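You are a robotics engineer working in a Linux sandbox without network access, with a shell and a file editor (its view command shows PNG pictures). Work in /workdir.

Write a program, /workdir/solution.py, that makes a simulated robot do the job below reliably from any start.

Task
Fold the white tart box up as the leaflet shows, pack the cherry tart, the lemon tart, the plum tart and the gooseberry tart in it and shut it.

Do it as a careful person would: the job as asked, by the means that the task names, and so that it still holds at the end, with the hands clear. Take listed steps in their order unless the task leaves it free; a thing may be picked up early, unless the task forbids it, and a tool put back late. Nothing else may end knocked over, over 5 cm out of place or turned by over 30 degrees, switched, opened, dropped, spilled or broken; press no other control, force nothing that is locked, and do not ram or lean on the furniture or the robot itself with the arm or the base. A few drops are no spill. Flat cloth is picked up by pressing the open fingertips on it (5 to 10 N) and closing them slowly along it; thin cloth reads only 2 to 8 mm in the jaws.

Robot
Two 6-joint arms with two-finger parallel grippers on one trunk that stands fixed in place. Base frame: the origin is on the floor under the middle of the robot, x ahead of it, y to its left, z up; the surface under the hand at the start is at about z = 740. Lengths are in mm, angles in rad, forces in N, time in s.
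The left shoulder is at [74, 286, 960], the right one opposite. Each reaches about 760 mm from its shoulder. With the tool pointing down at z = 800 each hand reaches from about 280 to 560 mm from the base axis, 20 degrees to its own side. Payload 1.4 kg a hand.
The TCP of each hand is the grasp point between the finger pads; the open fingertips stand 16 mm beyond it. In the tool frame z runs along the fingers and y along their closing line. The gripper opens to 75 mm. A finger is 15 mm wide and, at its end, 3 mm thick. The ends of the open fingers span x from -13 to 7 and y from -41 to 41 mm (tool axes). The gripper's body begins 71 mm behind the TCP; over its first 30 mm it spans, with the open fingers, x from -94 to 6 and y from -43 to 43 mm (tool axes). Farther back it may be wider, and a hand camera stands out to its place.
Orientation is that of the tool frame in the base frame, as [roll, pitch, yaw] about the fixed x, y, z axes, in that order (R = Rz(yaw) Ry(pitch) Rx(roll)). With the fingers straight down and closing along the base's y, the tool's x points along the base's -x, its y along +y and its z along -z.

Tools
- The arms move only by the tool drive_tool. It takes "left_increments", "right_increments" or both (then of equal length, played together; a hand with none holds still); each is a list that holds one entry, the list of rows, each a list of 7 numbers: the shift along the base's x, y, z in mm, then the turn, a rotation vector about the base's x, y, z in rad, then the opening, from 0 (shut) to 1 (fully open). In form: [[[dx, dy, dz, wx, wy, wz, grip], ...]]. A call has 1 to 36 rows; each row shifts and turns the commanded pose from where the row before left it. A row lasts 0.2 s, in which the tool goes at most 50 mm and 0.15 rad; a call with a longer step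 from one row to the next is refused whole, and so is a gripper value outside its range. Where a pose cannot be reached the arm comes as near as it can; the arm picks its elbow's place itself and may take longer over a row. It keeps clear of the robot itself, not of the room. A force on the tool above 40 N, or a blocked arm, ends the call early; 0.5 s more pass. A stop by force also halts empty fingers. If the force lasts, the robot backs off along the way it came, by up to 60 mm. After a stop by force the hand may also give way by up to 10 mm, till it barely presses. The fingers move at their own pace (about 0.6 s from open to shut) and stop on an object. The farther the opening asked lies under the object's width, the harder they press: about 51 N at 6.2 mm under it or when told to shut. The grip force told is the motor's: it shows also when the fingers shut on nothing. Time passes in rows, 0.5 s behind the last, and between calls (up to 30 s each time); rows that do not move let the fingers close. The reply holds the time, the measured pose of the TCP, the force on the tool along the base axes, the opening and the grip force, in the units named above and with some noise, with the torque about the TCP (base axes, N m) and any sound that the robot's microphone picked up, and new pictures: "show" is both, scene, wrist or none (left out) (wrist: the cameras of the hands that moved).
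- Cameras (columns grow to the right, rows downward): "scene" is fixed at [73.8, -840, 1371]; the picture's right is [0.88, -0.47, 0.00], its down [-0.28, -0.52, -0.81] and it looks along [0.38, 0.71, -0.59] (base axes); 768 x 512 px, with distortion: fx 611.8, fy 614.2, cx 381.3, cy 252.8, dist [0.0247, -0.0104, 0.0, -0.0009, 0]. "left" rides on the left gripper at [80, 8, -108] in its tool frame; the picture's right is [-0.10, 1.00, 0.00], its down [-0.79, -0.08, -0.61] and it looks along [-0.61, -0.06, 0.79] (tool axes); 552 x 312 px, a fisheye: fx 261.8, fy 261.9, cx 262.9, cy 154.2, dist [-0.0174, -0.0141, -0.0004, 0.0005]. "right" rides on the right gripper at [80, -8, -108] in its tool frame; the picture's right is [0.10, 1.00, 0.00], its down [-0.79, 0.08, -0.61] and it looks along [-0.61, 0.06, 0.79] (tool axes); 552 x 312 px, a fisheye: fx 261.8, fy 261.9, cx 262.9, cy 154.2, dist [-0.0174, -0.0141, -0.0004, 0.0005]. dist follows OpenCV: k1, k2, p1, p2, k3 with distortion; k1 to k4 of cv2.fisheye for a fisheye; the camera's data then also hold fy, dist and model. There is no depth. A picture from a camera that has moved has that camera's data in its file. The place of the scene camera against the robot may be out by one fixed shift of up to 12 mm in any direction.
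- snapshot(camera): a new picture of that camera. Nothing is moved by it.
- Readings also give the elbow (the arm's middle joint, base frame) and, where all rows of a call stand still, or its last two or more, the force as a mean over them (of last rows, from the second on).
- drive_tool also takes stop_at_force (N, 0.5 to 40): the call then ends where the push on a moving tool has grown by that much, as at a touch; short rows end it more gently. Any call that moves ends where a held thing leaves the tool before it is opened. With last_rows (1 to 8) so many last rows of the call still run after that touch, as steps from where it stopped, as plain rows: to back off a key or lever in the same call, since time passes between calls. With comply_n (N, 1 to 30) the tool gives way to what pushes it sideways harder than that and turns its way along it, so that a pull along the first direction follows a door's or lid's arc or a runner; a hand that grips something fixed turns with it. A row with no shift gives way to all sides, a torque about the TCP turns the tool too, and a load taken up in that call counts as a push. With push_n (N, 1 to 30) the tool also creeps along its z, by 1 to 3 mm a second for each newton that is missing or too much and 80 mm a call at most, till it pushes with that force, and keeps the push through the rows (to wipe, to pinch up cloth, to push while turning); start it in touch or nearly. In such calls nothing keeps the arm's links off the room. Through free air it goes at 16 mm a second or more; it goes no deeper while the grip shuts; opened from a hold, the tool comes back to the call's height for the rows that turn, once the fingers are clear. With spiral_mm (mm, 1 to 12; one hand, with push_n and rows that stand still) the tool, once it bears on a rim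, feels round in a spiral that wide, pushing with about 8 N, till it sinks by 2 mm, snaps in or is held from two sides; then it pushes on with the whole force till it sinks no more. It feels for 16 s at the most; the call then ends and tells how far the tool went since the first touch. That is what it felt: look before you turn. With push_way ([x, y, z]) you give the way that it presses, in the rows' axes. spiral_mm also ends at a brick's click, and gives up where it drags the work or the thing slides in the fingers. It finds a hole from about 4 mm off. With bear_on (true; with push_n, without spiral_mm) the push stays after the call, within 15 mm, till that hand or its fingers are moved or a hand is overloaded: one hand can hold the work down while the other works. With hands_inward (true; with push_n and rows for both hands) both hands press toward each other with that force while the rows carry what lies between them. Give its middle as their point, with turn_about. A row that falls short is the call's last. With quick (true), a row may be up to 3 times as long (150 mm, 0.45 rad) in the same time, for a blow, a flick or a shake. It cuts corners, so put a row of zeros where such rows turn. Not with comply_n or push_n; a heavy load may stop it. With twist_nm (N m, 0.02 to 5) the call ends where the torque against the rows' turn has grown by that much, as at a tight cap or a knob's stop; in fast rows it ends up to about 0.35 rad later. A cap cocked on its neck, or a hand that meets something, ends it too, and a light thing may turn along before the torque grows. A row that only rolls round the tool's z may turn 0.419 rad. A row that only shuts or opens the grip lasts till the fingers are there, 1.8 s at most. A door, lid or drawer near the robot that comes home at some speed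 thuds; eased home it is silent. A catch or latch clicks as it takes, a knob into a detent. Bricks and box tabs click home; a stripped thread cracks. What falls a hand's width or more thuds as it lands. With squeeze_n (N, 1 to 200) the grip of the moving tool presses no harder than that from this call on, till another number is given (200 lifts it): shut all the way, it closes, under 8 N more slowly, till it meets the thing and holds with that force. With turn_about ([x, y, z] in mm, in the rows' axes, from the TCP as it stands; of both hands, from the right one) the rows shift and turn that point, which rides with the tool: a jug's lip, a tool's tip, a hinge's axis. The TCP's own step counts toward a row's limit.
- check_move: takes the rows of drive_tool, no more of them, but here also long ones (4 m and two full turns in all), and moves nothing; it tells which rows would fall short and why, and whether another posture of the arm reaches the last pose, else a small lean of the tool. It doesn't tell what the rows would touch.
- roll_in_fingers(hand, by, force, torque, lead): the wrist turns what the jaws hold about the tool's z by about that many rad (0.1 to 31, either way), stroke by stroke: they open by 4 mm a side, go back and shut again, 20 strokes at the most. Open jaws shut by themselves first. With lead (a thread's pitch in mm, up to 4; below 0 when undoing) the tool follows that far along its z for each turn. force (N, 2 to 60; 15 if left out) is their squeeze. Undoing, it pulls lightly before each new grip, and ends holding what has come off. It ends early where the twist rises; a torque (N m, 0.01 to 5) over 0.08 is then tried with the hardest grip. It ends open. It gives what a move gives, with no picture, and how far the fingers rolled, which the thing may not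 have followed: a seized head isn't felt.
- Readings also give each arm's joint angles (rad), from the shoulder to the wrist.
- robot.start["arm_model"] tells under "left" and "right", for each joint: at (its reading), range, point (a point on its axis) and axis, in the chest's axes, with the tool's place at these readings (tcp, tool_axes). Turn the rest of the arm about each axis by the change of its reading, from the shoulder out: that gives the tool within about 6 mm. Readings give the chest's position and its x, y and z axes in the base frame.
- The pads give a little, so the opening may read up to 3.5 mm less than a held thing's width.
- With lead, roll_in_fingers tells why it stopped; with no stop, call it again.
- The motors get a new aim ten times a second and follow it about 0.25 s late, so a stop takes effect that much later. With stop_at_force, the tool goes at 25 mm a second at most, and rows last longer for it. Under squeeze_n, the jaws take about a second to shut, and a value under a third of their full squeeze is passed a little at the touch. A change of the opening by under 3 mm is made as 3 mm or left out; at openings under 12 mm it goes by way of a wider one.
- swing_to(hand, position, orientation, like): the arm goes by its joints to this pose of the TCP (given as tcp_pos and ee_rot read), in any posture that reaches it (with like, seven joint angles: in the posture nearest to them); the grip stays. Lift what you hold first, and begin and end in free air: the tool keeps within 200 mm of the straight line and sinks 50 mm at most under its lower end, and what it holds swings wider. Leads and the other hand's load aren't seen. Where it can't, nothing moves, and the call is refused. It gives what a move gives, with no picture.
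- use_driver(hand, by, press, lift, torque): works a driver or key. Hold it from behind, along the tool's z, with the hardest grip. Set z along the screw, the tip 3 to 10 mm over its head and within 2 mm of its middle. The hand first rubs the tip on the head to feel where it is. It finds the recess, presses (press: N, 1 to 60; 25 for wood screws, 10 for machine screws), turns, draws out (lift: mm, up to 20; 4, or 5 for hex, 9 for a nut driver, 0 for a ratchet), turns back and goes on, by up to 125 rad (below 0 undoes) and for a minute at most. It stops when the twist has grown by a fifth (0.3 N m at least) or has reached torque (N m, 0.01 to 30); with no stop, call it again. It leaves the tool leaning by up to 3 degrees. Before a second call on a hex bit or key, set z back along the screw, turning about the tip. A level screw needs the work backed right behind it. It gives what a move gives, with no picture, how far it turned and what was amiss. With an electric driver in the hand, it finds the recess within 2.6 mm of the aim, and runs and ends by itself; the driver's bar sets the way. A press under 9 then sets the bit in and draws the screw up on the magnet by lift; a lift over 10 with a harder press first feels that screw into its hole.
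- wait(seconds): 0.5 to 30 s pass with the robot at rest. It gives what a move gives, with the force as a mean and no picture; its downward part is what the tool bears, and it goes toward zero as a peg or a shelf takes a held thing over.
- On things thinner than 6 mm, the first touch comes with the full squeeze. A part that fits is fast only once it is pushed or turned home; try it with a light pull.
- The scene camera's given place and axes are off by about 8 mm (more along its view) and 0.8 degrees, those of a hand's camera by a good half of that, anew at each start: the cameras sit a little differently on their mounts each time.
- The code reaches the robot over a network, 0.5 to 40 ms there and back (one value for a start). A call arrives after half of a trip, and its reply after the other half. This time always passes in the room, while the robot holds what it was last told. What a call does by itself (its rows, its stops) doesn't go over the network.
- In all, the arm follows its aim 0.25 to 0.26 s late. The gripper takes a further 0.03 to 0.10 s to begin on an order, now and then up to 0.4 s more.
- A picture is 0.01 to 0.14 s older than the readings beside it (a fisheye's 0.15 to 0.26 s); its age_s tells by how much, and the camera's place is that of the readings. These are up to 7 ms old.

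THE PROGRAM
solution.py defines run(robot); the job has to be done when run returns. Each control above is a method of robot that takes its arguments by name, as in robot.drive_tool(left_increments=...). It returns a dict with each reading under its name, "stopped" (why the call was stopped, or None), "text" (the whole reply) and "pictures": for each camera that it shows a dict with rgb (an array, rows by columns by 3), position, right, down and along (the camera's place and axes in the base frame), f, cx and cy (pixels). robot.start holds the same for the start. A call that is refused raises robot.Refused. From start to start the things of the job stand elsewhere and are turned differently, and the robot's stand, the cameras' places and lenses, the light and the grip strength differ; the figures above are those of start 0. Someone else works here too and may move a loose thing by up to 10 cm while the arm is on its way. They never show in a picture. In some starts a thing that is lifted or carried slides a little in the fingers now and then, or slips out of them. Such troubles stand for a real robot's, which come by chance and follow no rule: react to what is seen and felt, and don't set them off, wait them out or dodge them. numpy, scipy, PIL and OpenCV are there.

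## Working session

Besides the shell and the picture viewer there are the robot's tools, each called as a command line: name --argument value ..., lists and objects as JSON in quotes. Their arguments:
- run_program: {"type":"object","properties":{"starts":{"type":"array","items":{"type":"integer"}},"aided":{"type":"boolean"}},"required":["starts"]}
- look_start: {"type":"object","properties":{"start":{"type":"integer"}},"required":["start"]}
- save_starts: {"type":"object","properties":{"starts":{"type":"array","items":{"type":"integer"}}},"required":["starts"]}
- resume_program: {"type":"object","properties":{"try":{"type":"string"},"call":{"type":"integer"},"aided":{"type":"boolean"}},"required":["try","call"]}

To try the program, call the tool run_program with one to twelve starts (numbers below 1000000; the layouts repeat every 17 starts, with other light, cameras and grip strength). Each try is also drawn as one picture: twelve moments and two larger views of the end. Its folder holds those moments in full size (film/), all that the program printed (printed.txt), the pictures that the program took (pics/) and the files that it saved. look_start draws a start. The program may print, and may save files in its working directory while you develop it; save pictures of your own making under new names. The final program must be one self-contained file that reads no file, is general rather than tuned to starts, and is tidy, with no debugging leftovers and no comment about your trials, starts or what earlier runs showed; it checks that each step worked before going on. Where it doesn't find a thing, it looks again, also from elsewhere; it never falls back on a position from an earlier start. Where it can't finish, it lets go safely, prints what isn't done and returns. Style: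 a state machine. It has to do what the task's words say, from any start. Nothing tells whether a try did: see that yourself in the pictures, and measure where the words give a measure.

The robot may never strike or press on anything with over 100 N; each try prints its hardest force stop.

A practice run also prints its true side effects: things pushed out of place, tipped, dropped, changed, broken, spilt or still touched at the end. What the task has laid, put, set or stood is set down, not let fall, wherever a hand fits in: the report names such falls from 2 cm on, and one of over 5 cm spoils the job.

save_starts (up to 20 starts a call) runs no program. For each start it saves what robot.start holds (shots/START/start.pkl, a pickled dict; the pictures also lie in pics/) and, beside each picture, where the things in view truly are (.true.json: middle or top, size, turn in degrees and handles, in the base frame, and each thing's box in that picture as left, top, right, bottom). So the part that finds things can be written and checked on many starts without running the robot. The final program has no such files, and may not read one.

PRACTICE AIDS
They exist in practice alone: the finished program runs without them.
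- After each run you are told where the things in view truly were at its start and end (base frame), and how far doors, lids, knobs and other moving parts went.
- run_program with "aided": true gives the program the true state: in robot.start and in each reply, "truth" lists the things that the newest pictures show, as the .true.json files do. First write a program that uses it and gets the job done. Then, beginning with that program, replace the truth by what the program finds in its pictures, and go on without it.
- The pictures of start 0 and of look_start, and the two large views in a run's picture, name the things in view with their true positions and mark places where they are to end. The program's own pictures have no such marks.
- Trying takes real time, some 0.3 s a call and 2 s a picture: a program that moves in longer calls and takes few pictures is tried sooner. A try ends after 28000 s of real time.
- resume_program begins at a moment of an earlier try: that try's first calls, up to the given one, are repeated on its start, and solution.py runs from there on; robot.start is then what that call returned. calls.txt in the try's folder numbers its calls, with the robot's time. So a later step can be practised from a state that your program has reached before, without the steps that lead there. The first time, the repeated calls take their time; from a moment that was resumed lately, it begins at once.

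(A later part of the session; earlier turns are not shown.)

```bash
cd /workdir/w; cat src/a_arm.py src/c_move.py
```

```text
"""Folds the white tart box, packs the four tarts in it and shuts it.

Lengths are in mm, forces in N, joint angles in rad; tool and fold angles are in degrees.
"""
import contextlib
import copy
import functools
import itertools
from collections import Counter, namedtuple

import cv2
import numpy as np
from scipy.spatial.distance import cdist
from scipy.spatial.transform import Rotation

X, Y, Z = np.eye(3)
TABLE = 740.0
HANDS = ('left', 'right')


class Trouble(Exception):
    """The job cannot go on."""


class Upset(Exception):
    """Things are not as the step in hand took them to be."""


# ---------------------------------------------------------------- geometry

def vec(*v):
    return np.array(v, float)


def unit(v):
    return v / (np.linalg.norm(v, axis=-1, keepdims=True) + 1e-12)


def sin(deg):
    return np.sin(np.radians(deg))


def cos(deg):
    return np.cos(np.radians(deg))


def rot(w):
    return cv2.Rodrigues(np.array(w, float))[0]


def turn(axis, deg):
    return rot(axis * np.radians(deg))


def rotvec(R):
    return Rotation.from_matrix(R).as_rotvec()


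def ori(yaw=0, pitch=0, roll=0):
    """Tool axes: fingers down and camera toward -x at zero; pitch leans the hand to the camera's side."""
    return turn(Z, yaw) @ turn(X, roll) @ turn(Y, 180 - pitch)


def other(hand):
    return HANDS[hand == 'left']


# ---------------------------------------------------------------- the arms

JOINTS = [0, 1, 3, 4, 5, 6]
SERVO = vec(80, 80, 80, 10, 10, 10) * 1000
FLEX = vec(0.05, 0.05, 0.12, 0.07, 0.07, 0.1) / SERVO
FRICTION = vec(3.5, 12, 7.5, 6.5, 7.5, 5.5) / 1000
LEVER = vec(1.5, 2, 1.5, 1, 1, 0.5)
SHOULDER, UPPER, FORE, WRIST, ELBOW_SET = 20.0, 264.0, 252.24, 74.0, 0.2402
WRIST_IN_TOOL = vec(-44.05, 0, -166.3)
OPEN = 75.0
TIP = vec(0, 0, 16)
PALM = vec(-94, 0, -62)

# Spheres that wrap a hand and forearm: link, centre, radius, and the way they ride with the fingers.
HULL = np.array(
    [(0, x, s * y, z, r, s * ride) for s in (-1, 1) for x, y, z, r, ride in (
        (-3, 2, 10, 7, 1), (-7, 6, -18, 11, 1), (-5, 14, -46, 12, 1), (-35, 8, -42, 12, 1),
        (-90, 25, -62, 7, -1), (2, 33, -76, 6, 1), (-50, 44, -86, 8, 0), (-92, 33, -82, 9, 0))]
    + [(0, -44, 0, -100, 28, 0), (0, -43, 0, -159, 32, 0), (0, 88, 0, -124, 15, 0), (0, 40, 0, -125, 9, 0),
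       (1, 72, 0, 0, 32, 0), (1, 13, 0, 4, 31, 0), (2, 0, 8, 8, 48, 0), (2, 0, 70, 50, 31, 0),
       (3, 0, 9, -14, 49, 0), (3, 0, 0, -95, 32, 0), (3, 0, 0, -170, 30, 0)])
HULL_LINK, HULL_RADIUS = HULL[:, 0].astype(int), HULL[:, 4]

Way = namedtuple('Way', 'at R opening force point', defaults=(np.zeros(3), TIP))
Way.__doc__ = 'The tool with axes R, its own spot `point` at `at`, exerting `force` there.'


class Arm:
    """One arm: its kinematics, what is known of its errors, and what it was last told."""

    def __init__(self, name, start):
        self.name = name
        self.side = 1 if name == 'left' else -1
        self.root = vec(60, 300 * self.side, 960)
        self.limits = np.array(start['arm_model'][name]['range'])[JOINTS]
        self.errors = np.zeros(18)
        self.holding = None
        self.read(start)
        self.let_go()

    def read(self, reply):
        self.q = np.array(reply[self.name + '_joint angles'])[JOINTS]
        self.tcp = np.array(reply[self.name + '_tcp_pos'])
        self.axes = Rotation.from_euler('xyz', reply[self.name + '_ee_rot']).as_matrix()
        self.opening = reply[self.name + '_opening']

    def let_go(self):
        """Takes the present readings as the command, as the robot does after a stop."""
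        self.command = self.tcp, self.axes
        self.aim = self.q.copy()
        self.lead = np.zeros(6)
        self.torque = np.zeros(6)
        self.force = np.zeros(3)
        self.asked = min(self.opening, OPEN)

    @property
    def offset(self):
        return self.errors[:6] + self.errors[6:12]

    def true_joints(self):
        return self.q + self.offset - FLEX * self.torque

    def forward(self, q):
        """The TCP, the tool's axes, and a point on and the direction of each joint's axis."""
        s = self.side
        out = vec(np.cos(q[0]), -s * np.sin(q[0]), 0)
        across = vec(-out[1], out[0], 0)
        link = lambda a: np.sin(a) * out + np.cos(a) * Z
        shoulder = self.root + SHOULDER * out
        elbow = shoulder + UPPER * link(q[1])
        cuff = elbow + FORE * link(q[1] + q[2] - ELBOW_SET)
        lean = q[1] + q[2] + q[3]
        wrist = cuff + WRIST * link(lean)
        n = link(lean + np.pi / 2)
        z = np.sin(q[4]) * link(lean) - s * np.cos(q[4]) * across
        m = np.cos(q[4]) * s * link(lean) + np.sin(q[4]) * across
        c6, s6 = np.cos(q[5]), s * np.sin(q[5])
        R = np.array([c6 * n - s6 * m, s6 * n + c6 * m, z]).T
        return (wrist - R @ WRIST_IN_TOOL, R, np.array([self.root, shoulder, elbow, cuff, wrist, wrist]),
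                np.array([-s * Z, across, across, across, -s * n, -s * z]))

    def inverse(self, tcp, R):
        """The joint angles for a pose, and the reach that is left over."""
        s = self.side
        w = tcp + R @ WRIST_IN_TOOL - self.root
        a = np.arctan2(w[1], w[0])
        out, across, z = vec(np.cos(a), np.sin(a), 0), vec(-np.sin(a), np.cos(a), 0), R[:, 2]
        lean = np.arctan2(z @ out, z[2]) % (2 * np.pi)
        n = np.cos(lean) * out - np.sin(lean) * Z
        r, h = w @ out - SHOULDER - WRIST * np.sin(lean), w[2] - WRIST * np.cos(lean)
        d = np.hypot(r, h)
        bend = np.arccos(np.clip((d * d - UPPER ** 2 - FORE ** 2) / (2 * UPPER * FORE), -1, 1))
        up = np.arctan2(r, h) - np.arctan2(FORE * np.sin(bend), UPPER + FORE * np.cos(bend))
        q = vec(-s * a, up, bend + ELBOW_SET, lean - up - bend - ELBOW_SET,
                np.arccos(np.clip(-s * z @ across, -1, 1)), s * np.arctan2(n @ R[:, 1], n @ R[:, 0]))
        return q, UPPER + FORE - d

    def solve(self, way):
        """True joint angles and joint torques for a way point, and how far it is from being out of reach."""
        q, spare = self.inverse(way.at - way.R @ way.point, way.R)
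        torque = np.zeros(6)
        if np.any(way.force):
            _, _, points, axes = self.forward(q)
            torque = np.cross(axes, way.at - points) @ way.force
        told = q - self.offset + (FLEX + 1 / SERVO) * torque
        low, high = np.minimum(told, q - self.offset + 0.03), np.maximum(told, q - self.offset - 0.03)
        room = min((low - self.limits[:, 0]).min(), (self.limits[:, 1] - high).min(), low[2] - ELBOW_SET - 0.2)
        return q, torque, min(200 * room + min(spare, 0), 100 * (0.52 - np.linalg.norm(torque / SERVO * LEVER)))

    def links(self, q):
        """Origins and axes of the tool, the wrist, the cuff and the forearm."""
        tcp, R, points, axes = self.forward(q)
        pairs = ((self.side * axes[4], R[:, 2]), (axes[3], unit(points[4] - points[3])),
                 (axes[3], unit(points[3] - points[2])))
        return points[[0, 4, 3, 3]] + np.outer([1, 0, 0, 0], tcp - points[0]), \
            np.array([R] + [np.array([x, np.cross(z, x), z]).T for x, z in pairs])

    def hull(self, q, opening):
        origins, frames = self.links(q)
        centres = HULL[:, 1:4] + np.outer(HULL[:, 5], Y) * opening / 2
        return origins[HULL_LINK] + np.einsum('nij,nj->ni', frames[HULL_LINK], centres)

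    def here(self, point=TIP):
        """The way point that the arm is holding."""
        tcp, R = self.forward(self.aim + self.offset)[:2]
        return Way(tcp + R @ point, R, self.asked, self.force, point)

    def shortfall(self, way):
        """How far the tool is from a way point, and the further force that would take it there."""
        tcp, R, points, axes = self.forward(self.true_joints())
        miss = way.at - tcp - R @ way.point
        J = np.cross(axes, way.at - points)
        return miss, np.linalg.solve(J.T @ (J * (FLEX + 1 / SERVO)[:, None]), miss)

    def row(self, way):
        """The drive row that takes the arm on to a way point, with friction and give allowed for."""
        q, self.torque, _ = self.solve(way)
        aim = q - self.offset
        self.lead = np.clip(self.lead + 8 * (aim - self.aim), -FRICTION, FRICTION)
        self.aim, self.force, self.asked = aim, way.force, way.opening
        tcp, R = self.forward(aim + self.lead + (FLEX + 1 / SERVO) * self.torque)[:2]
        row = [*(tcp - self.command[0]), *rotvec(R @ self.command[1].T), 0 if self.holding else np.clip(way.opening / OPEN, 0, 1)]
        self.command = tcp, R
        return np.array(row)

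    def correct(self):
        """Makes up for what the joints fell short of their aim in free air; gives the miss at the fingertips."""
        miss = self.aim - self.q
        wrong = np.abs(miss) > 0.0015
        overshot = np.where(miss * self.lead < 0, 0.4 * miss.clip(-0.008, 0.008), 0)
        self.command = self.forward(self.aim + self.lead - (miss - overshot) * wrong)[:2]
        self.lead = np.where(wrong, np.sign(miss) * FRICTION, self.lead)
        (a, A), (b, B) = self.forward(self.aim)[:2], self.forward(self.q)[:2]
        return np.linalg.norm(a - b + (A - B) @ TIP)


# ---------------------------------------------------------------- moving

def between(a, b, step, twist):
    """How many rows it takes from one way point to the next."""
    return max(1, int(np.ceil(max(
        np.linalg.norm(b.at - a.at) / step, np.linalg.norm(rotvec(b.R @ a.R.T)) / twist,
        np.linalg.norm(b.force - a.force) / 2.5))))


def blend(a, b, share):
    return Way(a.at + (b.at - a.at) * share, rot(rotvec(b.R @ a.R.T) * share) @ a.R, b.opening,
               a.force + (b.force - a.force) * share, b.point)


def by_point(way, point):
    """The same way point, told by another spot of the tool."""
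    return way._replace(at=way.at + way.R @ (point - way.point), point=point)


class Rig:
    """The robot's two arms and cameras."""

    def __init__(self, robot):
        self.robot = robot
        self.arms = {h: Arm(h, robot.start) for h in HANDS}
        self.box = Tracker(self.arms, robot.start)
        self.table = Table(self.box)
        self.clicks = 0

    def take(self, reply):
        for arm in self.arms.values():
            arm.read(reply)
        self.clicks += str(reply.get('heard')).count('click')
        return reply

    def drive(self, ways, **options):
        """Drives one row to each way point; tells whether all were played."""
        rows = {h: [] for h in ways}
        for i in range(max(len(w) for w in ways.values())):
            steps = {h: self.arms[h].row(w[min(i, len(w) - 1)]) for h, w in ways.items()}
            parts = 1 + int(max(max(np.linalg.norm(s[:3]) / 49, np.linalg.norm(s[3:6]) / 0.148) for s in steps.values()))
            for h, step in steps.items():
                rows[h] += [np.r_[step[:6] / parts, step[6]].tolist()] * parts
        for first in range(0, len(rows[h]), 36):
            calls = {h + '_increments': [rows[h][first:first + 36]] for h in ways}
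            reply = self.take(self.robot.drive_tool(**calls, show='none', **options))
            if reply['stopped'] or 'out of reach' in reply['text']:
                for h in ways:
                    self.arms[h].let_go()
                return False
        return True

    def follow(self, paths, step=30.0, twist=0.11, **options):
        """Takes the hands along straight lines through their way points, in step with each other."""
        rows = {h: [] for h in paths}
        now = {h: self.arms[h].here() for h in paths}
        for i in range(max(len(p) for p in paths.values())):
            goals = {h: p[min(i, len(p) - 1)] for h, p in paths.items()}
            now = {h: by_point(now[h], goals[h].point) for h in paths}
            count = max(between(now[h], goals[h], step, twist) for h in paths)
            for h in paths:
                rows[h] += [blend(now[h], goals[h], (k + 1) / count) for k in range(count)]
            now = goals
        return self.drive(rows, **options)

    def push_along(self, hand, ways, most, **options):
        """Follows way points against a load, pushing harder, up to `most`, wherever the tool falls short."""
        extra = np.zeros(3)
        for way in ways:
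            for _ in range(3):
                force = way.force + extra
                force *= min(1, most / (np.linalg.norm(force) + 1e-6))
                if not self.follow({hand: [way._replace(force=force)]}, step=8, **options):
                    return False
                miss, wanting = self.arms[hand].shortfall(way)
                extra = force - way.force + 0.7 * wanting * min(1, 5 / np.linalg.norm(wanting))
                if np.linalg.norm(miss) < 5:
                    break
        return True

    def swing(self, goals):
        """Takes the hands to their goals by even turns of the joints."""
        ends = {h: (self.arms[h].aim + self.arms[h].offset, self.arms[h].solve(g)[0]) for h, g in goals.items()}
        pace = vec(0.06, 0.06, 0.07, 0.09, 0.11, 0.11)
        count = 1 + int(max(np.linalg.norm((b - a) / pace) for a, b in ends.values()))
        return self.drive({h: [Way(*self.arms[h].forward(q)[:2], goals[h].opening, point=np.zeros(3))
                               for q in np.linspace(a, b, count + 1)[1:]] for h, (a, b) in ends.items()})

    def view(self, hand):
        view = View(self.robot.snapshot(camera=hand)['pictures'][hand], self.box.screens(hand, self.table.in_slots().values()))
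        self.box.forget_play(hand)
        self.box.see_fingers(hand, view)
        return view

    def settle(self, goals):
        """Brings hands that are in free air right to their way points."""
        self.follow({h: [goal] for h, goal in goals.items()})
        for _ in range(3):
            if max([self.arms[h].correct() for h in goals]) < 1.0:
                break
            self.drive({h: [goal] for h, goal in goals.items()})
```

```bash
cd /workdir/w; cat src/d_plan.py
```

```text
# ---------------------------------------------------------------- ways of working the card

SIDES = ('far side', 'near side')
EARS = ('far back ear', 'far front ear', 'near back ear', 'near front ear')
WINGS = ('far wing', 'near wing')
BEND_TO = {'side': 149, 'rim': 161, 'wing': 157, 'flap': 114}


def rest_angle(bent):
    """Where a crease comes to rest after it has been bent this far."""
    return max(0.0, 0.55 * bent - 5)


def fold_steps(length, inside, start, most, end):
    """Fold angle, roll and opening while the outer finger turns a panel over, the inner one standing `inside`."""
    height, roll, stuck, steps = length * sin(start), 0.0, True, []
    for angle in np.arange(start, end, 2.0):
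        edge = vec(inside + length * cos(angle), length * sin(angle))
        on_face = np.degrees(np.arctan2(27 * sin(angle) + 1.5, inside + 27 * cos(angle)))
        if angle - roll < 90:
            stuck = stuck and np.hypot(*edge) > height + 5 and angle - roll <= 60
            if stuck:
                wanted = np.degrees(np.arctan2(edge[1], edge[0]) - np.arcsin(height / np.hypot(*edge)))
                if wanted > most and angle - roll < 50:
                    break
                stuck = wanted <= most
                roll = min(wanted, most)
            else:
                roll = min(most, max(roll, min(roll + 1.5, on_face)))
            width = edge @ vec(cos(roll), sin(roll))
        else:
            roll = min(roll + 1.5, most, on_face)
            width = inside * sin(angle) / sin(angle - roll)
            if inside * sin(roll) / sin(angle - roll) < 14 or edge @ vec(cos(roll), sin(roll)) < 4:
                break
        steps.append((angle, roll, width + 1.5 * sin(min(angle, 90))))
    return steps


def reach_and_bend(box, name):
    """How far a panel reaches from its crease and how far it is bent; the rim counts with the inner wall."""
    names = ['rim', 'inner'] if name == 'rim' else [name]
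    return sum(PANELS[n].length for n in names) - 3 * (name == 'rim'), sum(box[n] for n in names)


class Bite:
    """One hand across a crease: the inner finger pins the card down, the outer one turns the panel over."""

    def __init__(self, box, name, hand, along, flip, pitch, most):
        self.name, self.hand, self.variant = name, hand, (hand, along, flip, pitch, most)
        panel, (length, start) = PANELS[name], reach_and_bend(box, name)
        self.touched = [p.name for p in FOLDS if panel.index in p.chain] + [n for n in PANELS if 'ear' in n and name == 'rim']
        start = np.clip(start, 0, 80)
        flat, self.attempt = start < 7, (name, hand, along, flip, pitch, start // 7)
        out, axis = box.R @ panel.out, box.R @ panel.axis
        crease = box.at(panel.hinge * np.abs(panel.out) + along * np.abs(panel.axis) + Z * CARD)
        R = box.R @ ori(flip + 90 * abs(panel.out[0]), pitch)
        corner = 7 if pitch > 0 else -10
        if flat:
            R = turn(Z, 10 * np.sign(corner * np.cross(out, R[:, 0])[2])) @ R
        sense = np.sign(out @ R[:, 1])
        inside = min(OPEN - 4 - length * cos(start), length + 9)
        end = BEND_TO[name.split()[-1]]
        steps = fold_steps(length, inside, start, min(most, 24) if flat and name != 'rim' else most, end)
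        self.reached = steps[-1][0]
        pinning, self.squeeze, lead = (25, 17, 12) if flat else (19, 10, 8) if start < 50 else (14, 14, 3)

        def way(roll, width, asked, press=0.0, lift=0.0, share=1.0, aside=0.0):
            pin = Way(crease - (inside + 1.5 - aside) * out + lift * Z, turn(axis, roll) @ R, asked,
                      -press * Z - press * np.clip(0.22 - roll / 120, 0, 0.22) * out,
                      vec(corner, -sense * (width / 2 + 1.5), 16))
            return by_point(pin, pin.point * (1, 2 * share - 1, 1))

        dip, aside = -4.0 if flat else -1.0, 10 * sin(start)
        self.hover = way(0, OPEN, OPEN, lift=max(45, length * sin(start) + 20), aside=aside)
        self.near = way(dip, OPEN, OPEN, lift=11, aside=aside)
        self.land = [way(dip, OPEN, OPEN, lift=5), way(dip, OPEN, OPEN, 5, share=0.6),
                     way(dip, OPEN, OPEN, pinning, share=0.85)]
        asked, marks = OPEN, steps[:1]
        for step in steps:
            if abs(step[1] - marks[-1][1]) > 3.5 or marks[-1][2] - step[2] > 3.5 or step is steps[-1]:
                marks.append(step)
        self.work = [way(dip * part, steps[0][2], steps[0][2] - min(less, lead), pinning, share=0.85) for part, less in (
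            (1, 4), (0.95, 4), (0.9, 4), (0.8, 8), (0.65, 8), (0.5, 12), (0.35, 12), (0.2, 12))[::1 if flat else 3]]
        for angle, roll, width in marks:
            wanted = width - np.interp(angle - roll, (25, 80), (lead, 1))
            if wanted < asked - 3:
                asked = wanted
            self.work.append(way(roll, width, asked, pinning))
        self.axis, self.out, self.crease, self.sense, self.corner = axis, out, crease, sense, corner
        if inside > length + 4 and end > 160:
            self.reached, grip = 180, inside - 29
            self.work += [way(12, grip + 1, grip, 12, share=0.6), way(6, grip, grip, 16, share=0.3),
                          way(2, grip, grip, 18, share=0.15), way(1, grip, grip, 18, share=0.15)]
            marks = [(0, 17, 64), (0, 23, grip + 14), (0, 23, grip + 4), (0, 16, grip - 4), (0, 6, grip - 8)]
        else:
            marks = marks[::-3][::-1]
        self.leave = [way(roll, min(OPEN, width + 8), min(OPEN, width + 8), 12) for _, roll, width in marks[::-1]]
        self.leave += [way(0, OPEN, OPEN, 8), way(0, OPEN, OPEN, lift=5), way(0, OPEN, OPEN, lift=15, aside=aside),
                       way(0, OPEN, OPEN, lift=72, aside=aside)]

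    def ways(self):
        return [self.hover, self.near, self.land[-1]] + self.work[::-3] + self.leave[::2]


def bites(box, names):
    along = {'side': (0, -30, 30, -60, 60), 'wing': (-232, -208, -258), 'flap': (0, -40, 40), 'rim': (0, -10, 10)}
    pitches = lambda name: (-5, 5) if reach_and_bend(box, name)[1] < 7 else (-5, 5, -20, 20)
    for most in (38, 33, 29, 22):
        yield [Bite(box, name, *variant, most) for name in names
               for variant in itertools.product(HANDS, along[name.split()[-1]], (0, 180), pitches(name))]


class Hold:
    """Shut fingers press the carton down."""
    touched = ()

    def __init__(self, box, hand, v, yaw, pitch, roll, force=12):
        self.hand, self.variant = hand, (hand, v, yaw, pitch, roll, force)
        R = box.R @ turn(X, roll) @ ori(yaw, pitch)
        way = lambda lift, press=0: Way(box.at(0, v, CARD + lift), R, 0, -press * Z, vec(7 if pitch > 0 else -3, 0, 16))
        self.hover, self.near, self.press = way(75), way(10), way(0, force)

    def ways(self):
        return [self.hover, self.press]


def holds(box, hand, places, force=12):
    side = 1 if hand == 'left' else -1
    return [Hold(box, hand, v, side * yaw, pitch, -side * roll, force)
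            for v, yaw, pitch, roll in itertools.product(places, (-70, -35, 0, 35), (5, 20), (0, 15, 28))]


class Carry:
    """The jaws take a side wall by its upper edge and slide the whole carton to another place."""

    def __init__(self, box, goal, name, hand, along, flip, pitch):
        self.hand, self.variant = hand, (name, hand, along, flip, pitch)
        side = PANELS[name]
        self.touched = tuple(PANELS)

        def way(share, opening, out=0.0, stand=max(box[name], 80)):
            twin = box.moved(share * (goal - box.origin), -share * box.yaw)
            at, R = twin.placed(name, (114 + out) * side.out + along * Y, {name: stand})
            return Way(at, R @ turn(side.axis, -90) @ ori(90 + flip, pitch), opening, point=np.zeros(3))

        self.hover, self.near = way(0, OPEN, 70, box[name]), way(0, 30, 0, box[name])
        self.take = [self.near._replace(opening=0)] * 6
        self.work = [way(share, 0) for share in np.linspace(0, 1, 5)]
        self.leave = [way(1, 30)] * 3 + [way(1, 30, 45), way(1, OPEN, 70)]

    def ways(self):
        return [self.hover, self.near] + self.work + self.leave[-1:]


def carries(box, goal):
    sides = [name for name in SIDES if box[name] > 45]
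    for places in ((15,), (-15, 45)):
        yield [Carry(box, goal, *variant) for variant in itertools.product(sides, HANDS, places, (0, 180), (-15, 0, 15, 30))]


class EarTwist:
    """The jaws take an ear by its upper edge and turn it about its crease."""

    def __init__(self, box, name, hand, flip, lean, upright, ahead):
        self.name, self.hand, self.variant = name, hand, (hand, flip, lean, upright, ahead)
        ear = PANELS[name]
        side = FOLDS[ear.parent - 1]
        self.touched = (name, side.name)
        down = -cos(lean) * side.out - sin(lean) * ear.out
        axes = np.array([np.cross(flip * Z, down), flip * Z, down]).T

        def way(angle, opening, lift=0.0, lead=0.0, stand=upright):
            at = box.placed(name, 132 * side.out + ear.hinge * Y + 33 * ear.out, {name: angle, side.name: stand})[0]
            R = box.placed(name, ear.hinge, {name: angle + lead, side.name: stand})[1] @ axes
            return Way(at + lift * Z, R, opening, point=vec(-4, 0, 0))

        first, stand = np.clip(box[name], 0, 90), box[side.name]
        self.hover, self.near = (way(first, OPEN, 60, ahead, stand), way(first, 36, 0, ahead, stand))
        self.take = [way(first + ahead / 2, 0, 0, ahead / 2, stand)] * 6
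        self.work = [way(angle, 0) for angle in np.linspace(first + ahead + 8, 152, 14)]
        self.leave = [way(angle, 0) for angle in (135, 120, 105, 90)] + [way(88, 30)] * 3 + [way(88, 30, 40),
                                                                                        way(88, OPEN, 60)]

    def ways(self):
        return [self.hover, self.near] + self.work[::-3] + self.leave[-1:]


def ear_twists(box, name):
    for ahead in (0, 18, 32):
        yield [EarTwist(box, name, *variant, ahead)
               for variant in itertools.product(HANDS, (1, -1), (0, 14, -14, 26), (78, 87))]


class Lift:
    """The jaws take a panel that stands up, and by it raise the wall that it hangs on."""

    def __init__(self, box, wall, name, hand, along, pitch, pivot, high):
        self.hand, self.variant = hand, (name, hand, along, pitch, pivot, high)
        self.touched = [p.name for p in FOLDS if INDEX[wall] in p.chain]
        panel, first, bent = PANELS[name], box[wall], box[name]
        least, weight = (42, 4.5) if wall == 'front' else (85, 1.8)

        def way(raised, bent, opening, out=0.0, pull=0.0):
            spot = along * np.abs(panel.axis) + panel.hinge * np.abs(panel.out) + (panel.length - 20 + out) * panel.out
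            at, R = box.placed(name, spot, {wall: raised, name: bent})
            normal = box.placed(wall, spot, {wall: raised})[1][:, 2]
            R = R @ turn(panel.axis, -90) @ ori(90 * abs(panel.out[0]), pitch + pivot * raised / high)
            return Way(at, R, opening, pull * normal, np.zeros(3))

        self.rest, last = rest_angle(high), min(bent, 1.45 * least + 5)
        self.hover, self.near = way(first, bent, OPEN, 65), way(first, bent, 34)
        self.take = [way(first, bent, 0)] * 6
        self.work = [way(first + (high - first) * k, bent + (least - bent) * k, 0, pull=weight * min(1, 3 * k))
                     for k in np.linspace(0, 1, 8)[1:]]
        self.leave = [way(raised, (last + least) / 2, 0) for raised in ((high + self.rest) / 2, self.rest - 5)]
        self.leave += [way(self.rest - 5, last, opening, out) for opening, out in [(34, 0)] * 3 + [(34, 45), (OPEN, 65)]]

    def ways(self):
        return [self.hover, self.near] + self.work[::-3] + self.leave[-1:]


def lifts(box, wall):
    if wall == 'front':
        yield [Lift(box, wall, 'inner', 'left', u, pitch, 0, 62) for u in (0, -14, 14) for pitch in (5, 18, -10)]
    else:
        for high in (80, 66, 54):
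            yield [Lift(box, wall, name, 'right', -232, pitch, end - pitch, high)
                   for name in ('near wing', 'far wing') for pitch in (5, 20) for end in (35, 52)]


class WallRoll:
    """One finger pushes the front wall upright, the other rolls the inner wall over the ears.

    The jaws then hold both walls together while the palm presses the tabs down into their slots.
    """
    touched = ('front', 'rim', 'inner', 'near front ear', 'far front ear', 'near side', 'far side')

    def __init__(self, box, hand, u, pitch):
        self.hand, self.variant = hand, (hand, u, pitch)
        crease = PANELS['front'].hinge[1]

        def way(inward, z, opening, lean, push=(0, 0), pitch=pitch):
            tip = vec(7 if pitch > 0 else -10, -(opening / 2 + 1.5), 16)
            return Way(box.at(u, crease - inward, z), box.R @ turn(X, -lean) @ ori(0, pitch), opening,
                       box.R @ vec(0, -push[0], push[1]), tip)

        def behind(front, lean, push):
            return way(46.5 * cos(lean) - 48 * cos(front) - 2, 46.5 * sin(lean) + 48 * sin(front), 45, lean, push)

        front, tilt = box['front'], box['front'] + box['rim'] + box['inner'] - 90
        over = lambda a, off=42: way(off * sin(a) - 58 * cos(front), off * cos(a) + 1.5 + 58 * sin(front), 45, 42)
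        self.hover, self.near = over(tilt - 14, 95)._replace(opening=OPEN), over(tilt - 22)
        self.roll = [over(a) for a in np.linspace(tilt, 45, 3)]
        self.roll += [behind(a, np.interp(a, (55, 83), (42, 28)), np.interp(a, (front, 65), (0, 4.5)) * vec(sin(a), cos(a)))
                      for a in np.linspace(front + 8, 83, 5)]
        self.roll += [way(35, 58, 43, 18, (3, -5)), way(34, 49, 41, 12, (2, -10)), way(30, 40, 35, 10, (1, -14)),
                      way(25, 32, 28, 6, (0, -14)), way(18, 26, 19, 2, (0, -8))]
        self.pinch = [way(9.5, 24, 9.5, 0, (0, -4))._replace(opening=0)] * 8
        self.tilt = by_point(way(9.5, 30, 9.5, 0, pitch=-28)._replace(opening=0), PALM)
        self.press = [self.tilt._replace(at=self.tilt.at * (1, 1, 0) + (TABLE + 55) * Z, force=-f * Z) for f in (10, 21, 25)]
        self.leave = [self.tilt] + [self.tilt._replace(opening=30)] * 2 + [way(20, 72, 31, 0, pitch=-15), way(42, 110, OPEN, 0)]

    def ways(self):
        return [self.hover, self.near] + self.roll[::2] + self.pinch[:1] + self.press[-1:] + self.leave[-2:]


def wall_rolls(box):
    yield [WallRoll(box, 'left', -50, pitch) for pitch in (-5, 5, -15)]


class Stop:
    """Two fingertips stand against the front wall, so that the carton cannot slide away."""
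    touched = ('front', 'rim', 'inner', 'near front ear', 'far front ear')

    def __init__(self, box, hand, yaw, pitch, roll):
        self.hand, self.variant = hand, (hand, yaw, pitch, roll)
        R = box.R @ turn(Y, roll) @ ori(yaw, pitch)
        way = lambda v, z: Way(box.at(0, v, z), R, 50, point=vec(7 if pitch < 0 else -13, 0, 16))
        self.hover, self.near, self.press = way(118, 95)._replace(opening=OPEN), way(104, 38), way(90, 38)
        self.leave = [self.near, way(150, 60), way(160, 130)]

    def ways(self):
        return [self.hover, self.press, self.leave[-1]]


def stops(box, hand):
    return [Stop(box, hand, yaw, pitch, roll) for yaw, pitch in ((90, -25), (90, -35), (-90, 50)) for roll in (0, -8)]


class LidPush:
    """A fingertip pushes the lid from behind: first to stand the back wall up, later to bring the lid over.

    For that the jaws are open, and the rear finger ends against the back wall.
    """
    touched = ('back', 'lid', 'flap', 'near wing', 'far wing')

    def __init__(self, box, shutting, hand, pitch):
        self.hand, self.variant = hand, (hand, pitch)
        opening = OPEN * shutting

        def way(back, lid, along, lean, off=0.0, push=0.0):
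            at, R = box.placed('lid', vec(0, -135.8 - along, -1.5 - off), {'back': back, 'lid': lid})
            return Way(at, box.R @ turn(X, lean) @ ori(0, pitch), opening, push * R[:, 2], vec(0, opening / 2 + 2, 16))

        back, lid = box['back'], box['lid']
        if shutting:
            self.hover, self.near = way(back, lid, 175, 40, 45), way(back, lid, 100, 45, 25)
            self.work = [way(back + (90 - back) * k, max(lid, 28 * k), 90 - 36 * k, 45 - 3 * k, 8 - 8 * k, 2 * k)
                         for k in np.linspace(0, 1, 5)]
            self.work += [way(*step, 0, 2.5) for step in ((90, 42, 55, 42), (90, 52, 60, 40), (89, 59, 63, 39))
                          if step[1] > lid]
            self.home = way(88, 65, 67, 39.5, 0, 2)
            self.leave = [self.home._replace(at=self.home.at + box.R @ vec(0, -25, up), force=0 * Z) for up in (15, 90)]
        else:
            self.near = way(back, lid, 178, 35, 25)
            self.hover = self.near._replace(at=self.near.at + box.R @ vec(0, -15, 70))
            self.work = [way(back + 4, lid, 152, 35, 14)] + [
                way(a, lid + 15 * k, 150 - 35 * k, 35, 14 - 14 * k, 1.5)
                for a, k in zip(np.linspace(back + 14, 88, 5), np.linspace(0, 1, 5))]
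            self.home = way(91, 34, 85, 30, 0, 3)
            self.leave = [way(90, 25, 100, 33), way(70, 20, 125, 38), way(42, 15, 150, 42, 10), way(42, 15, 200, 35, 30)]

    def ways(self):
        return [self.hover, self.near] + self.work[::2] + [self.home, self.leave[-1]]


def lid_pushes(box, shutting):
    yield [LidPush(box, shutting, 'right', pitch) for pitch in (5, 20, -10)]


class Tuck:
    """One finger brings the lid down while the other bends the flap in behind the front wall."""
    touched = tuple(PANELS)

    def __init__(self, box, hand, pitch):
        self.hand, self.variant = hand, (hand, pitch)
        flap = min(box['flap'], 85)

        def way(lid, flap, lever, down=0.0, inward=0.0, off=0.0):
            folds = {'back': 88, 'lid': lid, 'flap': flap}
            upper = box.placed('lid', vec(0, -271, -1.5 - off), folds)[0]
            lower = box.placed('flap', vec(0, -298.8 - lever, -1.5 - off), folds)[0]
            _, v, z = (upper - lower) @ box.R
            R = box.R @ turn(X, -np.degrees(np.arctan2(z, -v))) @ ori(0, pitch)
            return Way((upper + lower) / 2, R, min(np.hypot(v, z), OPEN), box.R @ vec(0, -inward, -down),
                       vec(7 if pitch > 0 else -10, 0, 16))

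        self.near = way(62, flap, 44, off=10)._replace(opening=OPEN)
        self.hover = self.near._replace(at=self.near.at + box.R @ vec(0, 10, 30))
        self.work = [way(68, flap + 3, 37, 1), way(69, (flap + 110) / 2, 33, 1.5, 1.5), way(70, 110, 28, 1.5, 3.5),
                     way(76, 108, 26, 2, 3.5), way(80, 102, 25, 3, 3)]
        last = way(80, 92, 25, off=3)
        self.leave = [last._replace(at=last.at + box.R @ vec(0, v, z)) for v, z in ((0, 0), (6, 12), (20, 60))]

    def ways(self):
        return [self.hover] + self.work[::2] + self.leave[-1:]


def tucks(box):
    yield [Tuck(box, 'left', pitch) for pitch in (5, 18, -10)]


class LidPress:
    """Shut fingertips press the lid home."""
    touched = tuple(PANELS)

    def __init__(self, box, hand, yaw, pitch):
        self.hand, self.variant = hand, (hand, yaw, pitch)
        way = lambda z, press=0: Way(box.at(0, 55, z), box.R @ ori(yaw, pitch), 0, -press * Z, vec(7, 0, 16))
        self.hover, self.near = way(150)._replace(opening=OPEN), way(90)
        self.work = [way(72, 3), way(62, 4), way(55, 4)]
        self.leave = [way(56), way(75), way(110), self.hover]

    def ways(self):
        return [self.hover, self.work[-1]]


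def lid_presses(box):
    yield [LidPress(box, 'left', yaw, pitch) for yaw in (0, -35) for pitch in (5, 20)]


GRIP = vec(-3, 0, 0)
SLOTS = [vec(u, v, CARD) for v in (-38, 26) for u in (33, -33)]


class Grasp:
    """The jaws stand on both sides of a tart's rim, to take it or to set it down."""
    touched = ()

    def __init__(self, foot, name, hand, yaw, pitch, opening, grip=GRIP):
        self.foot, self.tart, self.hand, self.variant = foot, name, hand, (name, hand, yaw, pitch, opening)
        R = ori(yaw, pitch)
        way = lambda up, back=0: Way(foot + (TART_HEIGHT + up) * Z - back * R[:, 2], R, opening, point=grip)
        boxed = opening < OPEN
        self.hover, self.near, self.down = way(50 + 20 * boxed, 50), way(36 + 32 * boxed), way(0)

    def ways(self):
        return [self.hover, self.near, blend(self.near, self.down, 0.7), self.down]


def grasps(foot, name, arm, pitch, opening, headings=(0, -25, 25, -50, 50, -90, 90)):
    """Grasps whose heading is told from the line between the arm's root and the tart."""
    x, y, _ = foot - arm.root
    return [Grasp(foot, name, arm.name, np.degrees(np.arctan2(y, x)) + heading, pitch, opening) for heading in headings]


def boxed_grasps(box, foot, name, arm, pitch):
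    return [Grasp(foot, name, arm.name, box.yaw + yaw + more, pitch, 64) for yaw in (45, -45, 135, -135)
            for more in (0, -15, 15)]
```

```bash
cd /workdir/w; cat src/f_steps.py
```

```text
# ---------------------------------------------------------------- the steps

TART_SQUEEZE = 4
LOCKED = {'front': (90, 2), 'rim': (81, 2), 'inner': (99, 2), 'near side': (89, 2), 'far side': (89, 2),
          'near front ear': (90, 2), 'far front ear': (90, 2)}


class Folder(Worker):
    """The steps of the job. Each makes one attempt, and tells whether the step is seen to be done."""

    def __init__(self, robot):
        super().__init__(robot)
        self.goal = None
        self.bite, self.bitten = None, Counter()
        self.grasp_pitch = 0

    def find_things(self):
        box = self.box
        self.survey(200, 44)
        for hand, v in (('right', -150), ('left', 20)):
            self.park(other(hand))
            for yaw, height in ((25, 110), (-15, 60)):
                way = Way(box.at(-30, v, height), box.R @ ori(yaw * self.arms[hand].side, 10), OPEN)
                self.go({hand: self.above(hand, way, height)})
                box.see_carton(hand, self.view(hand))
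        self.find_tarts(chart=True)
        self.goal = min((vec(x, y, TABLE) for x in range(358, 403, 11) for y in range(-25, 36, 15)), key=self.drawback)
        return True

    def sweep(self, goal):
        """The carton's edges on its way to a place, where it stands square to the robot."""
        box = self.box
        return np.array([box.moved(k * (goal - box.origin), -k * box.yaw).marks() for k in np.linspace(0, 1, 12)])

    def in_the_way(self, goal):
        sweep = self.sweep(goal)
        away = lambda foot: np.linalg.norm(sweep - foot, axis=2).min(1) - TART_RADIUS
        return [name for name, foot in self.table.tarts.items()
                if not self.in_carton(foot) and (away(foot)[-1] < 30 or away(foot)[2:].min() < 8)]

    def drawback(self, goal):
        """What speaks against working at a place: the arms' reach, the table's edge, the leaflet and the tarts."""
        return (abs(goal[0] - 380) / 15 + abs(goal[1] - 5) / 30 + max(0, self.table.near_edge() + 80 - goal[0]) / 5
                + max(0, 50 - self.table.from_leaflet(self.sweep(goal)[-1]).min()) / 8 + len(self.in_the_way(goal)))

    def misplaced(self):
        off = np.linalg.norm((self.goal - self.box.origin)[:2]) + 2.5 * abs(self.box.yaw)
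        return off > (8 if self.cramped else 42) or bool(self.cramped and self.in_the_way(self.goal))

    def move_carton(self):
        """Sets aside a tart that is in the way or, once none is, slides the carton to its place."""
        box = self.box
        for name in self.in_the_way(self.goal)[:1]:
            return self.move_tart(name, self.asides)
        plan = self.choose(carries(box, self.goal))
        hand = plan.hand
        self.park(other(hand))
        self.go({hand: plan.hover})
        self.look(hand)
        plan = Carry(box, self.goal, *plan.variant)
        self.follow({hand: [plan.hover, blend(plan.near, plan.hover, 0.6)]})
        self.settle({hand: plan.near})
        self.follow({hand: plan.take + plan.work}, step=10, twist=0.04, squeeze_n=28)
        self.settle({hand: plan.work[-1]})
        self.follow({hand: plan.leave}, step=15, squeeze_n=200)
        box.origin, box.R = self.goal + (box.origin[2] - TABLE) * Z, turn(Z, -box.yaw) @ box.R
        box.loosen(shift=8, yaw=4, folds=1)
        self.cramped = False
        self.look(hand)

    def crease(self, names, wanted):
        """Bites a panel over, unless it already stands up by itself. A bite that gains nothing gives way to another."""
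        box, plan = self.box, self.bite
        plan = Bite(box, plan.name, *plan.variant) if plan and plan.name in names else None
        fresh = lambda plan: self.bitten[plan.attempt] < 3
        if not plan or self.room(plan) < 12 or not fresh(plan):
            plan = self.choose(filter(fresh, group) for group in bites(box, [plan.name] if plan else names))
        self.bite, name, hand = plan, plan.name, plan.hand
        self.park(other(hand))
        self.go({hand: plan.hover})
        self.look(hand)
        start = reach_and_bend(box, name)[1]
        if start > wanted:
            return True
        plan = Bite(box, name, *plan.variant)
        if self.room(plan) < 0:
            return False
        self.bitten[plan.attempt] += 1
        self.follow({hand: [plan.hover]})
        self.settle({hand: plan.near})
        bent = self.follow({hand: plan.land}, step=8) and self.follow({hand: plan.work}, step=8, squeeze_n=plan.squeeze)
        if bent and (plan.reached > 120 or name == 'rim'):
            self.robot.wait(seconds=25)
        if not (bent and self.follow({hand: plan.leave}, step=10, squeeze_n=200)):
            self.back_off({hand: plan.leave[-1]})
        box.loosen(shift=5, yaw=2, folds=0.5)
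        rest = max(start, rest_angle(plan.reached))
        if name == 'rim':
            box.expect('rim', 0.1 * rest, 3)
            box.expect('inner', 0.9 * rest, 8, (-3, 0.9 * rest + 18))
        else:
            box.expect(name, rest, 10, (max(start - 6, 0), rest + 18))
        return False

    def raise_side(self, name):
        return self.box[name] > 74 and not self.box.ranges or self.crease([name], 74)

    def team_up(self, helpers, groups):
        """One hand presses the carton down, and the other looks at it from where its work begins."""
        hold, plan = self.choose_pair(helpers, groups)
        self.park(plan.hand)
        self.go({hold.hand: hold.hover})
        self.look(hold.hand)
        hold = Hold(self.box, *hold.variant)
        self.follow({hold.hand: [hold.hover, hold.near]})
        self.follow({hold.hand: [hold.press._replace(force=-4 * Z), hold.press]}, step=6)
        self.go({plan.hand: plan.hover})
        return hold, plan

    def release(self, hold):
        self.follow({hold.hand: [hold.near._replace(at=hold.press.at), hold.near, hold.hover]}, step=20)

    def fold_ear(self, name):
        box = self.box
        if box[name] > 70 and not box.ranges:
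            return True
        places = {'left': (40, 112, 170), 'right': (-40, -120, -230)}
        hold, plan = self.team_up(lambda hand: holds(box, hand, places[hand]), ear_twists(box, name))
        hand = plan.hand
        self.look(hand)
        plan = EarTwist(box, name, *plan.variant)
        self.follow({hand: [plan.hover, plan.near._replace(at=plan.near.at + 30 * Z)]})
        self.settle({hand: plan.near})
        self.follow({hand: plan.take + plan.work}, step=10, squeeze_n=28)
        self.robot.wait(seconds=20)
        self.follow({hand: plan.leave}, step=12, squeeze_n=200)
        self.release(hold)
        box.loosen(shift=3, yaw=1.5, folds=1)
        box.expect(name, 85, 10, (0, 110))
        self.look(hand)
        return box[name] > 70

    def lift(self, wall, wanted):
        box = self.box
        if box[wall] > wanted:
            return True
        places = (-30, -50) if wall == 'front' else (20, 35)
        hold, plan = self.team_up(lambda hand: holds(box, hand, places, 15), lifts(box, wall))
        name, hand = plan.variant[:2]
        self.look(hand)
        plan = Lift(box, wall, *plan.variant)
        self.follow({hand: [plan.hover, blend(plan.near, plan.hover, 0.55)]})
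        self.settle({hand: plan.near})
        self.follow({hand: plan.take + plan.work}, step=10, squeeze_n=28)
        self.robot.wait(seconds=15)
        self.follow({hand: plan.leave}, step=12, squeeze_n=200)
        self.release(hold)
        box.loosen(shift=3, yaw=1.5, folds=2)
        box.expect(wall, plan.rest, 8, (0, 48))
        box.expect(name, box[name], 8, (box[name] - 24, box[name] + 9))
        self.look(hand)
        return box[wall] > wanted

    def lock_front(self):
        box = self.box
        if box['front'] > 80:
            return True
        hold, plan = self.team_up(lambda hand: holds(box, hand, (-30, -50), 17), wall_rolls(box))
        hand = plan.hand
        self.look(hand)
        plan = WallRoll(box, *plan.variant)
        self.follow({hand: [plan.hover._replace(opening=45)] * 2})
        self.settle({hand: plan.near})
        self.clicks = 0
        going = (self.push_along(hand, plan.roll, 16, squeeze_n=28)
                 and self.follow({hand: plan.pinch}, step=8, squeeze_n=28)
                 and self.follow({hand: [plan.tilt] + plan.press[:2]}, step=8, twist=0.06))
        for press, squeeze in ((1, 9), (2, 9), (2, 5), (2, 30), (2, 4)):
            if going and self.clicks < 2:
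                going = self.follow({hand: [plan.press[press]] * 4}, squeeze_n=squeeze)
        if not (going and self.follow({hand: plan.leave}, step=12, squeeze_n=200)):
            self.back_off({hand: plan.leave[-1]})
        self.release(hold)
        box.loosen(shift=3, yaw=1.5, folds=1)
        box.guesses = [LOCKED] + [{'front': (front, 7), 'rim': (rim, 8), 'inner': (inner, 10)}
                                  for front in (42, 56, 70) for rim, inner in ((15, 60), (40, 60))]
        self.look(hand)
        return box['front'] > 80

    def raise_lid(self):
        box = self.box
        if box['back'] > 34:
            return True
        hold, plan = self.team_up(lambda hand: [h for h in holds(box, hand, (45,), 15) if abs(h.variant[4]) > 20],
                                  lid_pushes(box, False))
        plan = LidPush(box, False, *plan.variant)
        self.follow({plan.hand: [plan.hover, plan.near] + plan.work + [plan.home]}, step=12)
        self.robot.wait(seconds=25)
        self.follow({plan.hand: plan.leave}, step=15)
        self.release(hold)
        box.loosen(shift=3, yaw=1.5, folds=1)
        box.guesses = [{'back': (back, 7), 'lid': (lid, 7)} for back, lid in ((44, 18), (54, 18), (32, 10), (18, 0))]
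        self.park(plan.hand)
        self.view_inside()
        return box['back'] > 34

    def view_inside(self):
        self.park('right')
        self.go({'left': self.above('left', Way(self.box.at(10, 30, 0), self.box.R @ ori(-60, 0), OPEN), 135)})
        self.count_packed('left', self.look('left'))

    def asides(self, name, arm, pitch):
        """Ways to set a tart down on bare table, off the carton's path and apart from the other tarts."""
        foot, spots = self.table.tarts[name], self.table.free_spots(50)[::7]
        others = [at for key, at in self.table.tarts.items() if key != name] + [arm.root]
        spots = spots[(cdist(spots, self.sweep(self.goal)[:, ::4].reshape(-1, 3)).min(1) > TART_RADIUS + 55)
                      & (cdist(spots, others).min(1) > 105)]
        reach = np.linalg.norm((spots - arm.root)[:, :2], axis=1)
        cost = np.linalg.norm(spots - foot, axis=1) + 2 * np.maximum(np.abs(reach - 400 - 1.5 * pitch) - 50, 0)
        return [plan for spot in spots[np.argsort(cost)[:30:6]] for plan in grasps(spot, name, arm, pitch, OPEN, (0,))]

    def slots(self, name, arm, pitch):
        """Ways to set a tart down in a slot that no other tart is in."""
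        others = [foot for key, foot in self.table.feet().items() if key != name] + [arm.root]
        feet = [foot for foot in map(self.box.at, SLOTS) if cdist([foot], others).min() > 2 * TART_RADIUS + 1]
        return [plan for foot in feet for plan in boxed_grasps(self.box, foot, name, arm, pitch)]

    def tart_moves(self, name, places):
        """Pairs of a grasp and a way to set the tart down, with the hand as upright as its reach allows.

        A tart that takes a very slanted hand is only brought nearer.
        """
        foot = self.table.tarts[name]
        arm = self.arms['left' if foot[1] > self.box.origin[1] else 'right']
        for pitch in (5, 18, -12, 30, 40, 50, 58):
            takes = self.ranked(boxed_grasps(self.box, foot, name, arm, pitch) if self.in_carton(foot)
                                else grasps(foot, name, arm, pitch, OPEN))
            puts = self.ranked((places if pitch < 45 else self.asides)(name, arm, pitch)) if takes else []
            yield [(min(takes[0][0], room), (takes[0][1], put)) for room, put in puts[:1]]

    def move_tart(self, name, places):
        take, put = self.accept(self.tart_moves(name, places), 14)
        hand, arm, tarts = take.hand, self.arms[take.hand], self.table.tarts
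        self.park(other(hand))
        self.go({hand: take.hover})
        if self.spot_tart(hand, name) > 25:
            return
        take = Grasp(tarts[name], *take.variant)
        self.settle({hand: take.near})
        if take.variant[3] < 35 and self.spot_tart(hand, name) > 12:
            return
        take = Grasp(tarts[name], *take.variant)
        self.follow({hand: [take.near]})
        self.settle({hand: take.down})
        arm.holding, self.grasp_pitch = name, take.variant[3]
        self.follow({hand: [take.down] * 12}, squeeze_n=TART_SQUEEZE)
        del tarts[name]
        self.follow({hand: [take.near]}, step=12)
        self.check_grip(arm)
        self.set_down(put)

    def check_grip(self, arm):
        if not 36 < arm.opening < 60:
            arm.holding = None
            self.follow({arm.name: [arm.here()._replace(opening=OPEN)] * 4}, squeeze_n=200)
            raise Upset

    def set_down(self, put):
        box, name, hand, arm = self.box, put.tart, put.hand, self.arms[put.hand]
        boxed, spot = self.in_carton(put.foot), (put.foot - box.origin) @ box.R
        self.go({hand: put.hover})
        self.check_grip(arm)
        view = self.look(hand) if boxed else self.view(hand)
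        put = Grasp(box.at(spot) if boxed else put.foot, *put.variant, self.grip_point(hand, view))
        self.follow({hand: [put.hover]})
        self.settle({hand: put.near})
        self.check_grip(arm)
        self.settle({hand: put.down._replace(at=put.down.at + 6 * Z)})
        self.follow({hand: [put.down] * 3}, step=3)
        arm.holding = None
        self.follow({hand: [put.down] * 4})
        self.follow({hand: [put.near, put.hover]}, step=15, squeeze_n=200)
        self.table.tarts[name] = put.foot
        if boxed:
            self.view_inside()
        else:
            self.spot_tart(hand, name)

    def grip_point(self, hand, view):
        """Where the middle of the held tart's top is in the tool's frame."""
        arm = self.arms[hand]
        tcp, R = arm.forward(arm.true_joints())[:2]
        foot, score = self.table.match(hand, view, arm.holding, tcp + R @ GRIP - TART_HEIGHT * Z, 24)
        slid = (foot + TART_HEIGHT * Z - tcp) @ R - GRIP
        return GRIP + unit(slid) * max(0, np.linalg.norm(slid) - 4) * (score > 0.5)

    def pack(self):
        """Packs one more tart: first one that stands askew in the carton, then the farthest."""
        tarts = self.table.tarts
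        if tarts:
            reach = lambda foot: min(np.linalg.norm(foot - arm.root) for arm in self.arms.values())
            self.move_tart(max(tarts, key=lambda name: (self.in_carton(tarts[name]), reach(tarts[name]))), self.slots)
        return len(self.table.packed) == len(FILLINGS)

    def shut(self):
        box = self.box
        if box['lid'] > 74:
            return True
        stop, push = self.choose_pair(lambda hand: stops(box, hand), lid_pushes(box, True))
        tuck = self.choose(tucks(box))
        self.go({stop.hand: stop.hover})
        self.look(stop.hand)
        stop, push, tuck = Stop(box, *stop.variant), LidPush(box, True, *push.variant), Tuck(box, *tuck.variant)
        self.follow({stop.hand: [stop.hover, stop.near]})
        self.settle({stop.hand: stop.press})
        self.go({push.hand: push.hover})
        self.follow({push.hand: [push.near] + push.work[:4]}, step=12)
        self.push_along(push.hand, push.work[4:] + [push.home], 7)
        self.follow({stop.hand: stop.leave}, step=20)
        self.swing({tuck.hand: tuck.hover._replace(at=tuck.hover.at + 50 * box.R @ Y)})
        self.follow({tuck.hand: [tuck.hover]})
        self.settle({tuck.hand: tuck.near})
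        for way in tuck.work:
            backing = box.R @ Y * max(0, -way.force @ box.R @ Y - 1)
            self.follow({tuck.hand: [way], push.hand: [push.home._replace(force=backing)]}, step=6)
        self.follow({push.hand: push.leave}, step=15)
        self.follow({tuck.hand: tuck.leave}, step=12)
        self.follow({h: [self.above(h, a.here(), 230)] for h, a in self.arms.items()})
        box.loosen(shift=6, yaw=2, folds=1)
        box.guesses = [{'back': (87, 2), 'lid': (83, 4), 'flap': (93, 3)}] + [
            {'back': (back, 7), 'lid': (lid, 7), 'flap': (62, 7)} for back, lid in ((50, 30), (50, 45), (62, 45), (75, 60))]
        self.park(push.hand)
        self.go({tuck.hand: self.lookout(tuck.hand, *box.at(0, 70, 0)[:2], -30, 5)})
        self.look(tuck.hand)
        return box['lid'] > 74

    def press_lid(self):
        box = self.box
        plan = self.choose(lid_presses(box))
        self.go({plan.hand: plan.hover})
        self.look(plan.hand)
        if box['back'] + box['lid'] > 177:
            return True
        plan = LidPress(box, *plan.variant)
        self.follow({plan.hand: [plan.hover, plan.near]})
        self.push_along(plan.hand, plan.work, 12)
        self.robot.wait(seconds=25)
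        self.follow({plan.hand: plan.leave}, step=12)
        box.loosen(shift=2, yaw=1)
        box.guesses = [{'back': (88, 1.5), 'lid': (lid, 3), 'flap': (180 - lid, 3)} for lid in (84, 89, 94)]
        return False


# ---------------------------------------------------------------- the state machine

# The main line of states: what each is to do, the step with its arguments, and how often it may be tried.
STATES = [('find the things', Folder.find_things, (), 2),
          ('raise a side', Folder.crease, (SIDES, 50), 18),
          *[('raise the ' + name, Folder.raise_side, (name,), 18) for name in SIDES],
          *[('fold in the ' + name, Folder.fold_ear, (name,), 6) for name in EARS],
          ('crease the inner wall', Folder.crease, (['rim'], 45), 18),
          ('raise the front wall', Folder.lift, ('front', 24), 6),
          ('lock the front wall', Folder.lock_front, (), 6),
          *[('fold the ' + name, Folder.crease, ([name], 81), 18) for name in WINGS],
          ('fold the flap', Folder.crease, (['flap'], 45), 18),
          ('crease the back wall', Folder.lift, ('back', 10), 6),
          ('raise the lid', Folder.raise_lid, (), 5),
          ('pack the tarts', Folder.pack, (), 24),
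          ('shut the lid', Folder.shut, (), 6),
          ('press the lid home', Folder.press_lid, (), 6)]
DETOURS = {'find the carton again': 30, 'put the tart down': 8, 'find the tarts': 9, 'bring the carton within reach': 20}


class Job(Folder):
    """Goes through STATES in their order, by way of a detour whenever the carton or a tart is out of place."""

    def __init__(self, robot):
        super().__init__(robot)
        self.stage = 0
        self.tries = Counter()

    def next_state(self):
        carrying = [arm for arm in self.arms.values() if arm.holding]
        if self.stage and not self.carton_seen:
            return 'find the carton again', Job.survey, (140, 28)
        if carrying:
            return 'put the tart down', Job.put_down, (carrying[0],)
        if self.stage and len(self.table.feet()) < len(FILLINGS):
            return 'find the tarts', Job.seek_tarts, ()
        if 1 < self.stage < len(STATES) - 1 and not self.box.ranges and self.misplaced():
            return 'bring the carton within reach', Job.move_carton, ()
        return STATES[self.stage][:3]

    def seek_tarts(self):
        if self.box['back'] > 34:
            self.view_inside()
        if len(self.table.feet()) < len(FILLINGS):
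            self.find_tarts()

    def put_down(self, arm, anywhere=False):
        """Sets down a tart that is still in the hand: in the carton if that can be done, or else on the table."""
        pitch = self.grasp_pitch
        self.table.tarts[arm.holding] = arm.tcp * (1, 1, 0) + TABLE * Z
        groups = [self.slots, self.asides][anywhere or self.box['back'] < 34 or self.tries['put the tart down'] > 3:]
        put = self.choose(places(arm.holding, arm, pitch) for places in groups)
        del self.table.tarts[arm.holding]
        self.set_down(put)

    def advance(self):
        name, step, arguments = self.next_state()
        self.tries[name] += 1
        if self.tries[name] > DETOURS.get(name, STATES[self.stage][3]):
            raise Trouble('could not ' + name)
        try:
            if step(self, *arguments) and name not in DETOURS:
                self.stage, self.cramped = self.stage + 1, False
        except Upset:
            self.withdraw()

    def work(self):
        try:
            while self.stage < len(STATES):
                self.advance()
            print('The box is folded, packed and shut.')
        except (Trouble, self.robot.Refused) as trouble:
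            print('Stopped: %s. Not done: %s.' % (trouble, ', '.join(state[0] for state in STATES[self.stage:])))
        self.withdraw()
        for hand, arm in self.arms.items():
            with contextlib.suppress(Upset):
                if arm.holding:
                    self.put_down(arm, anywhere=True)
            self.park(hand)


def run(robot):
    Job(robot).work()
```

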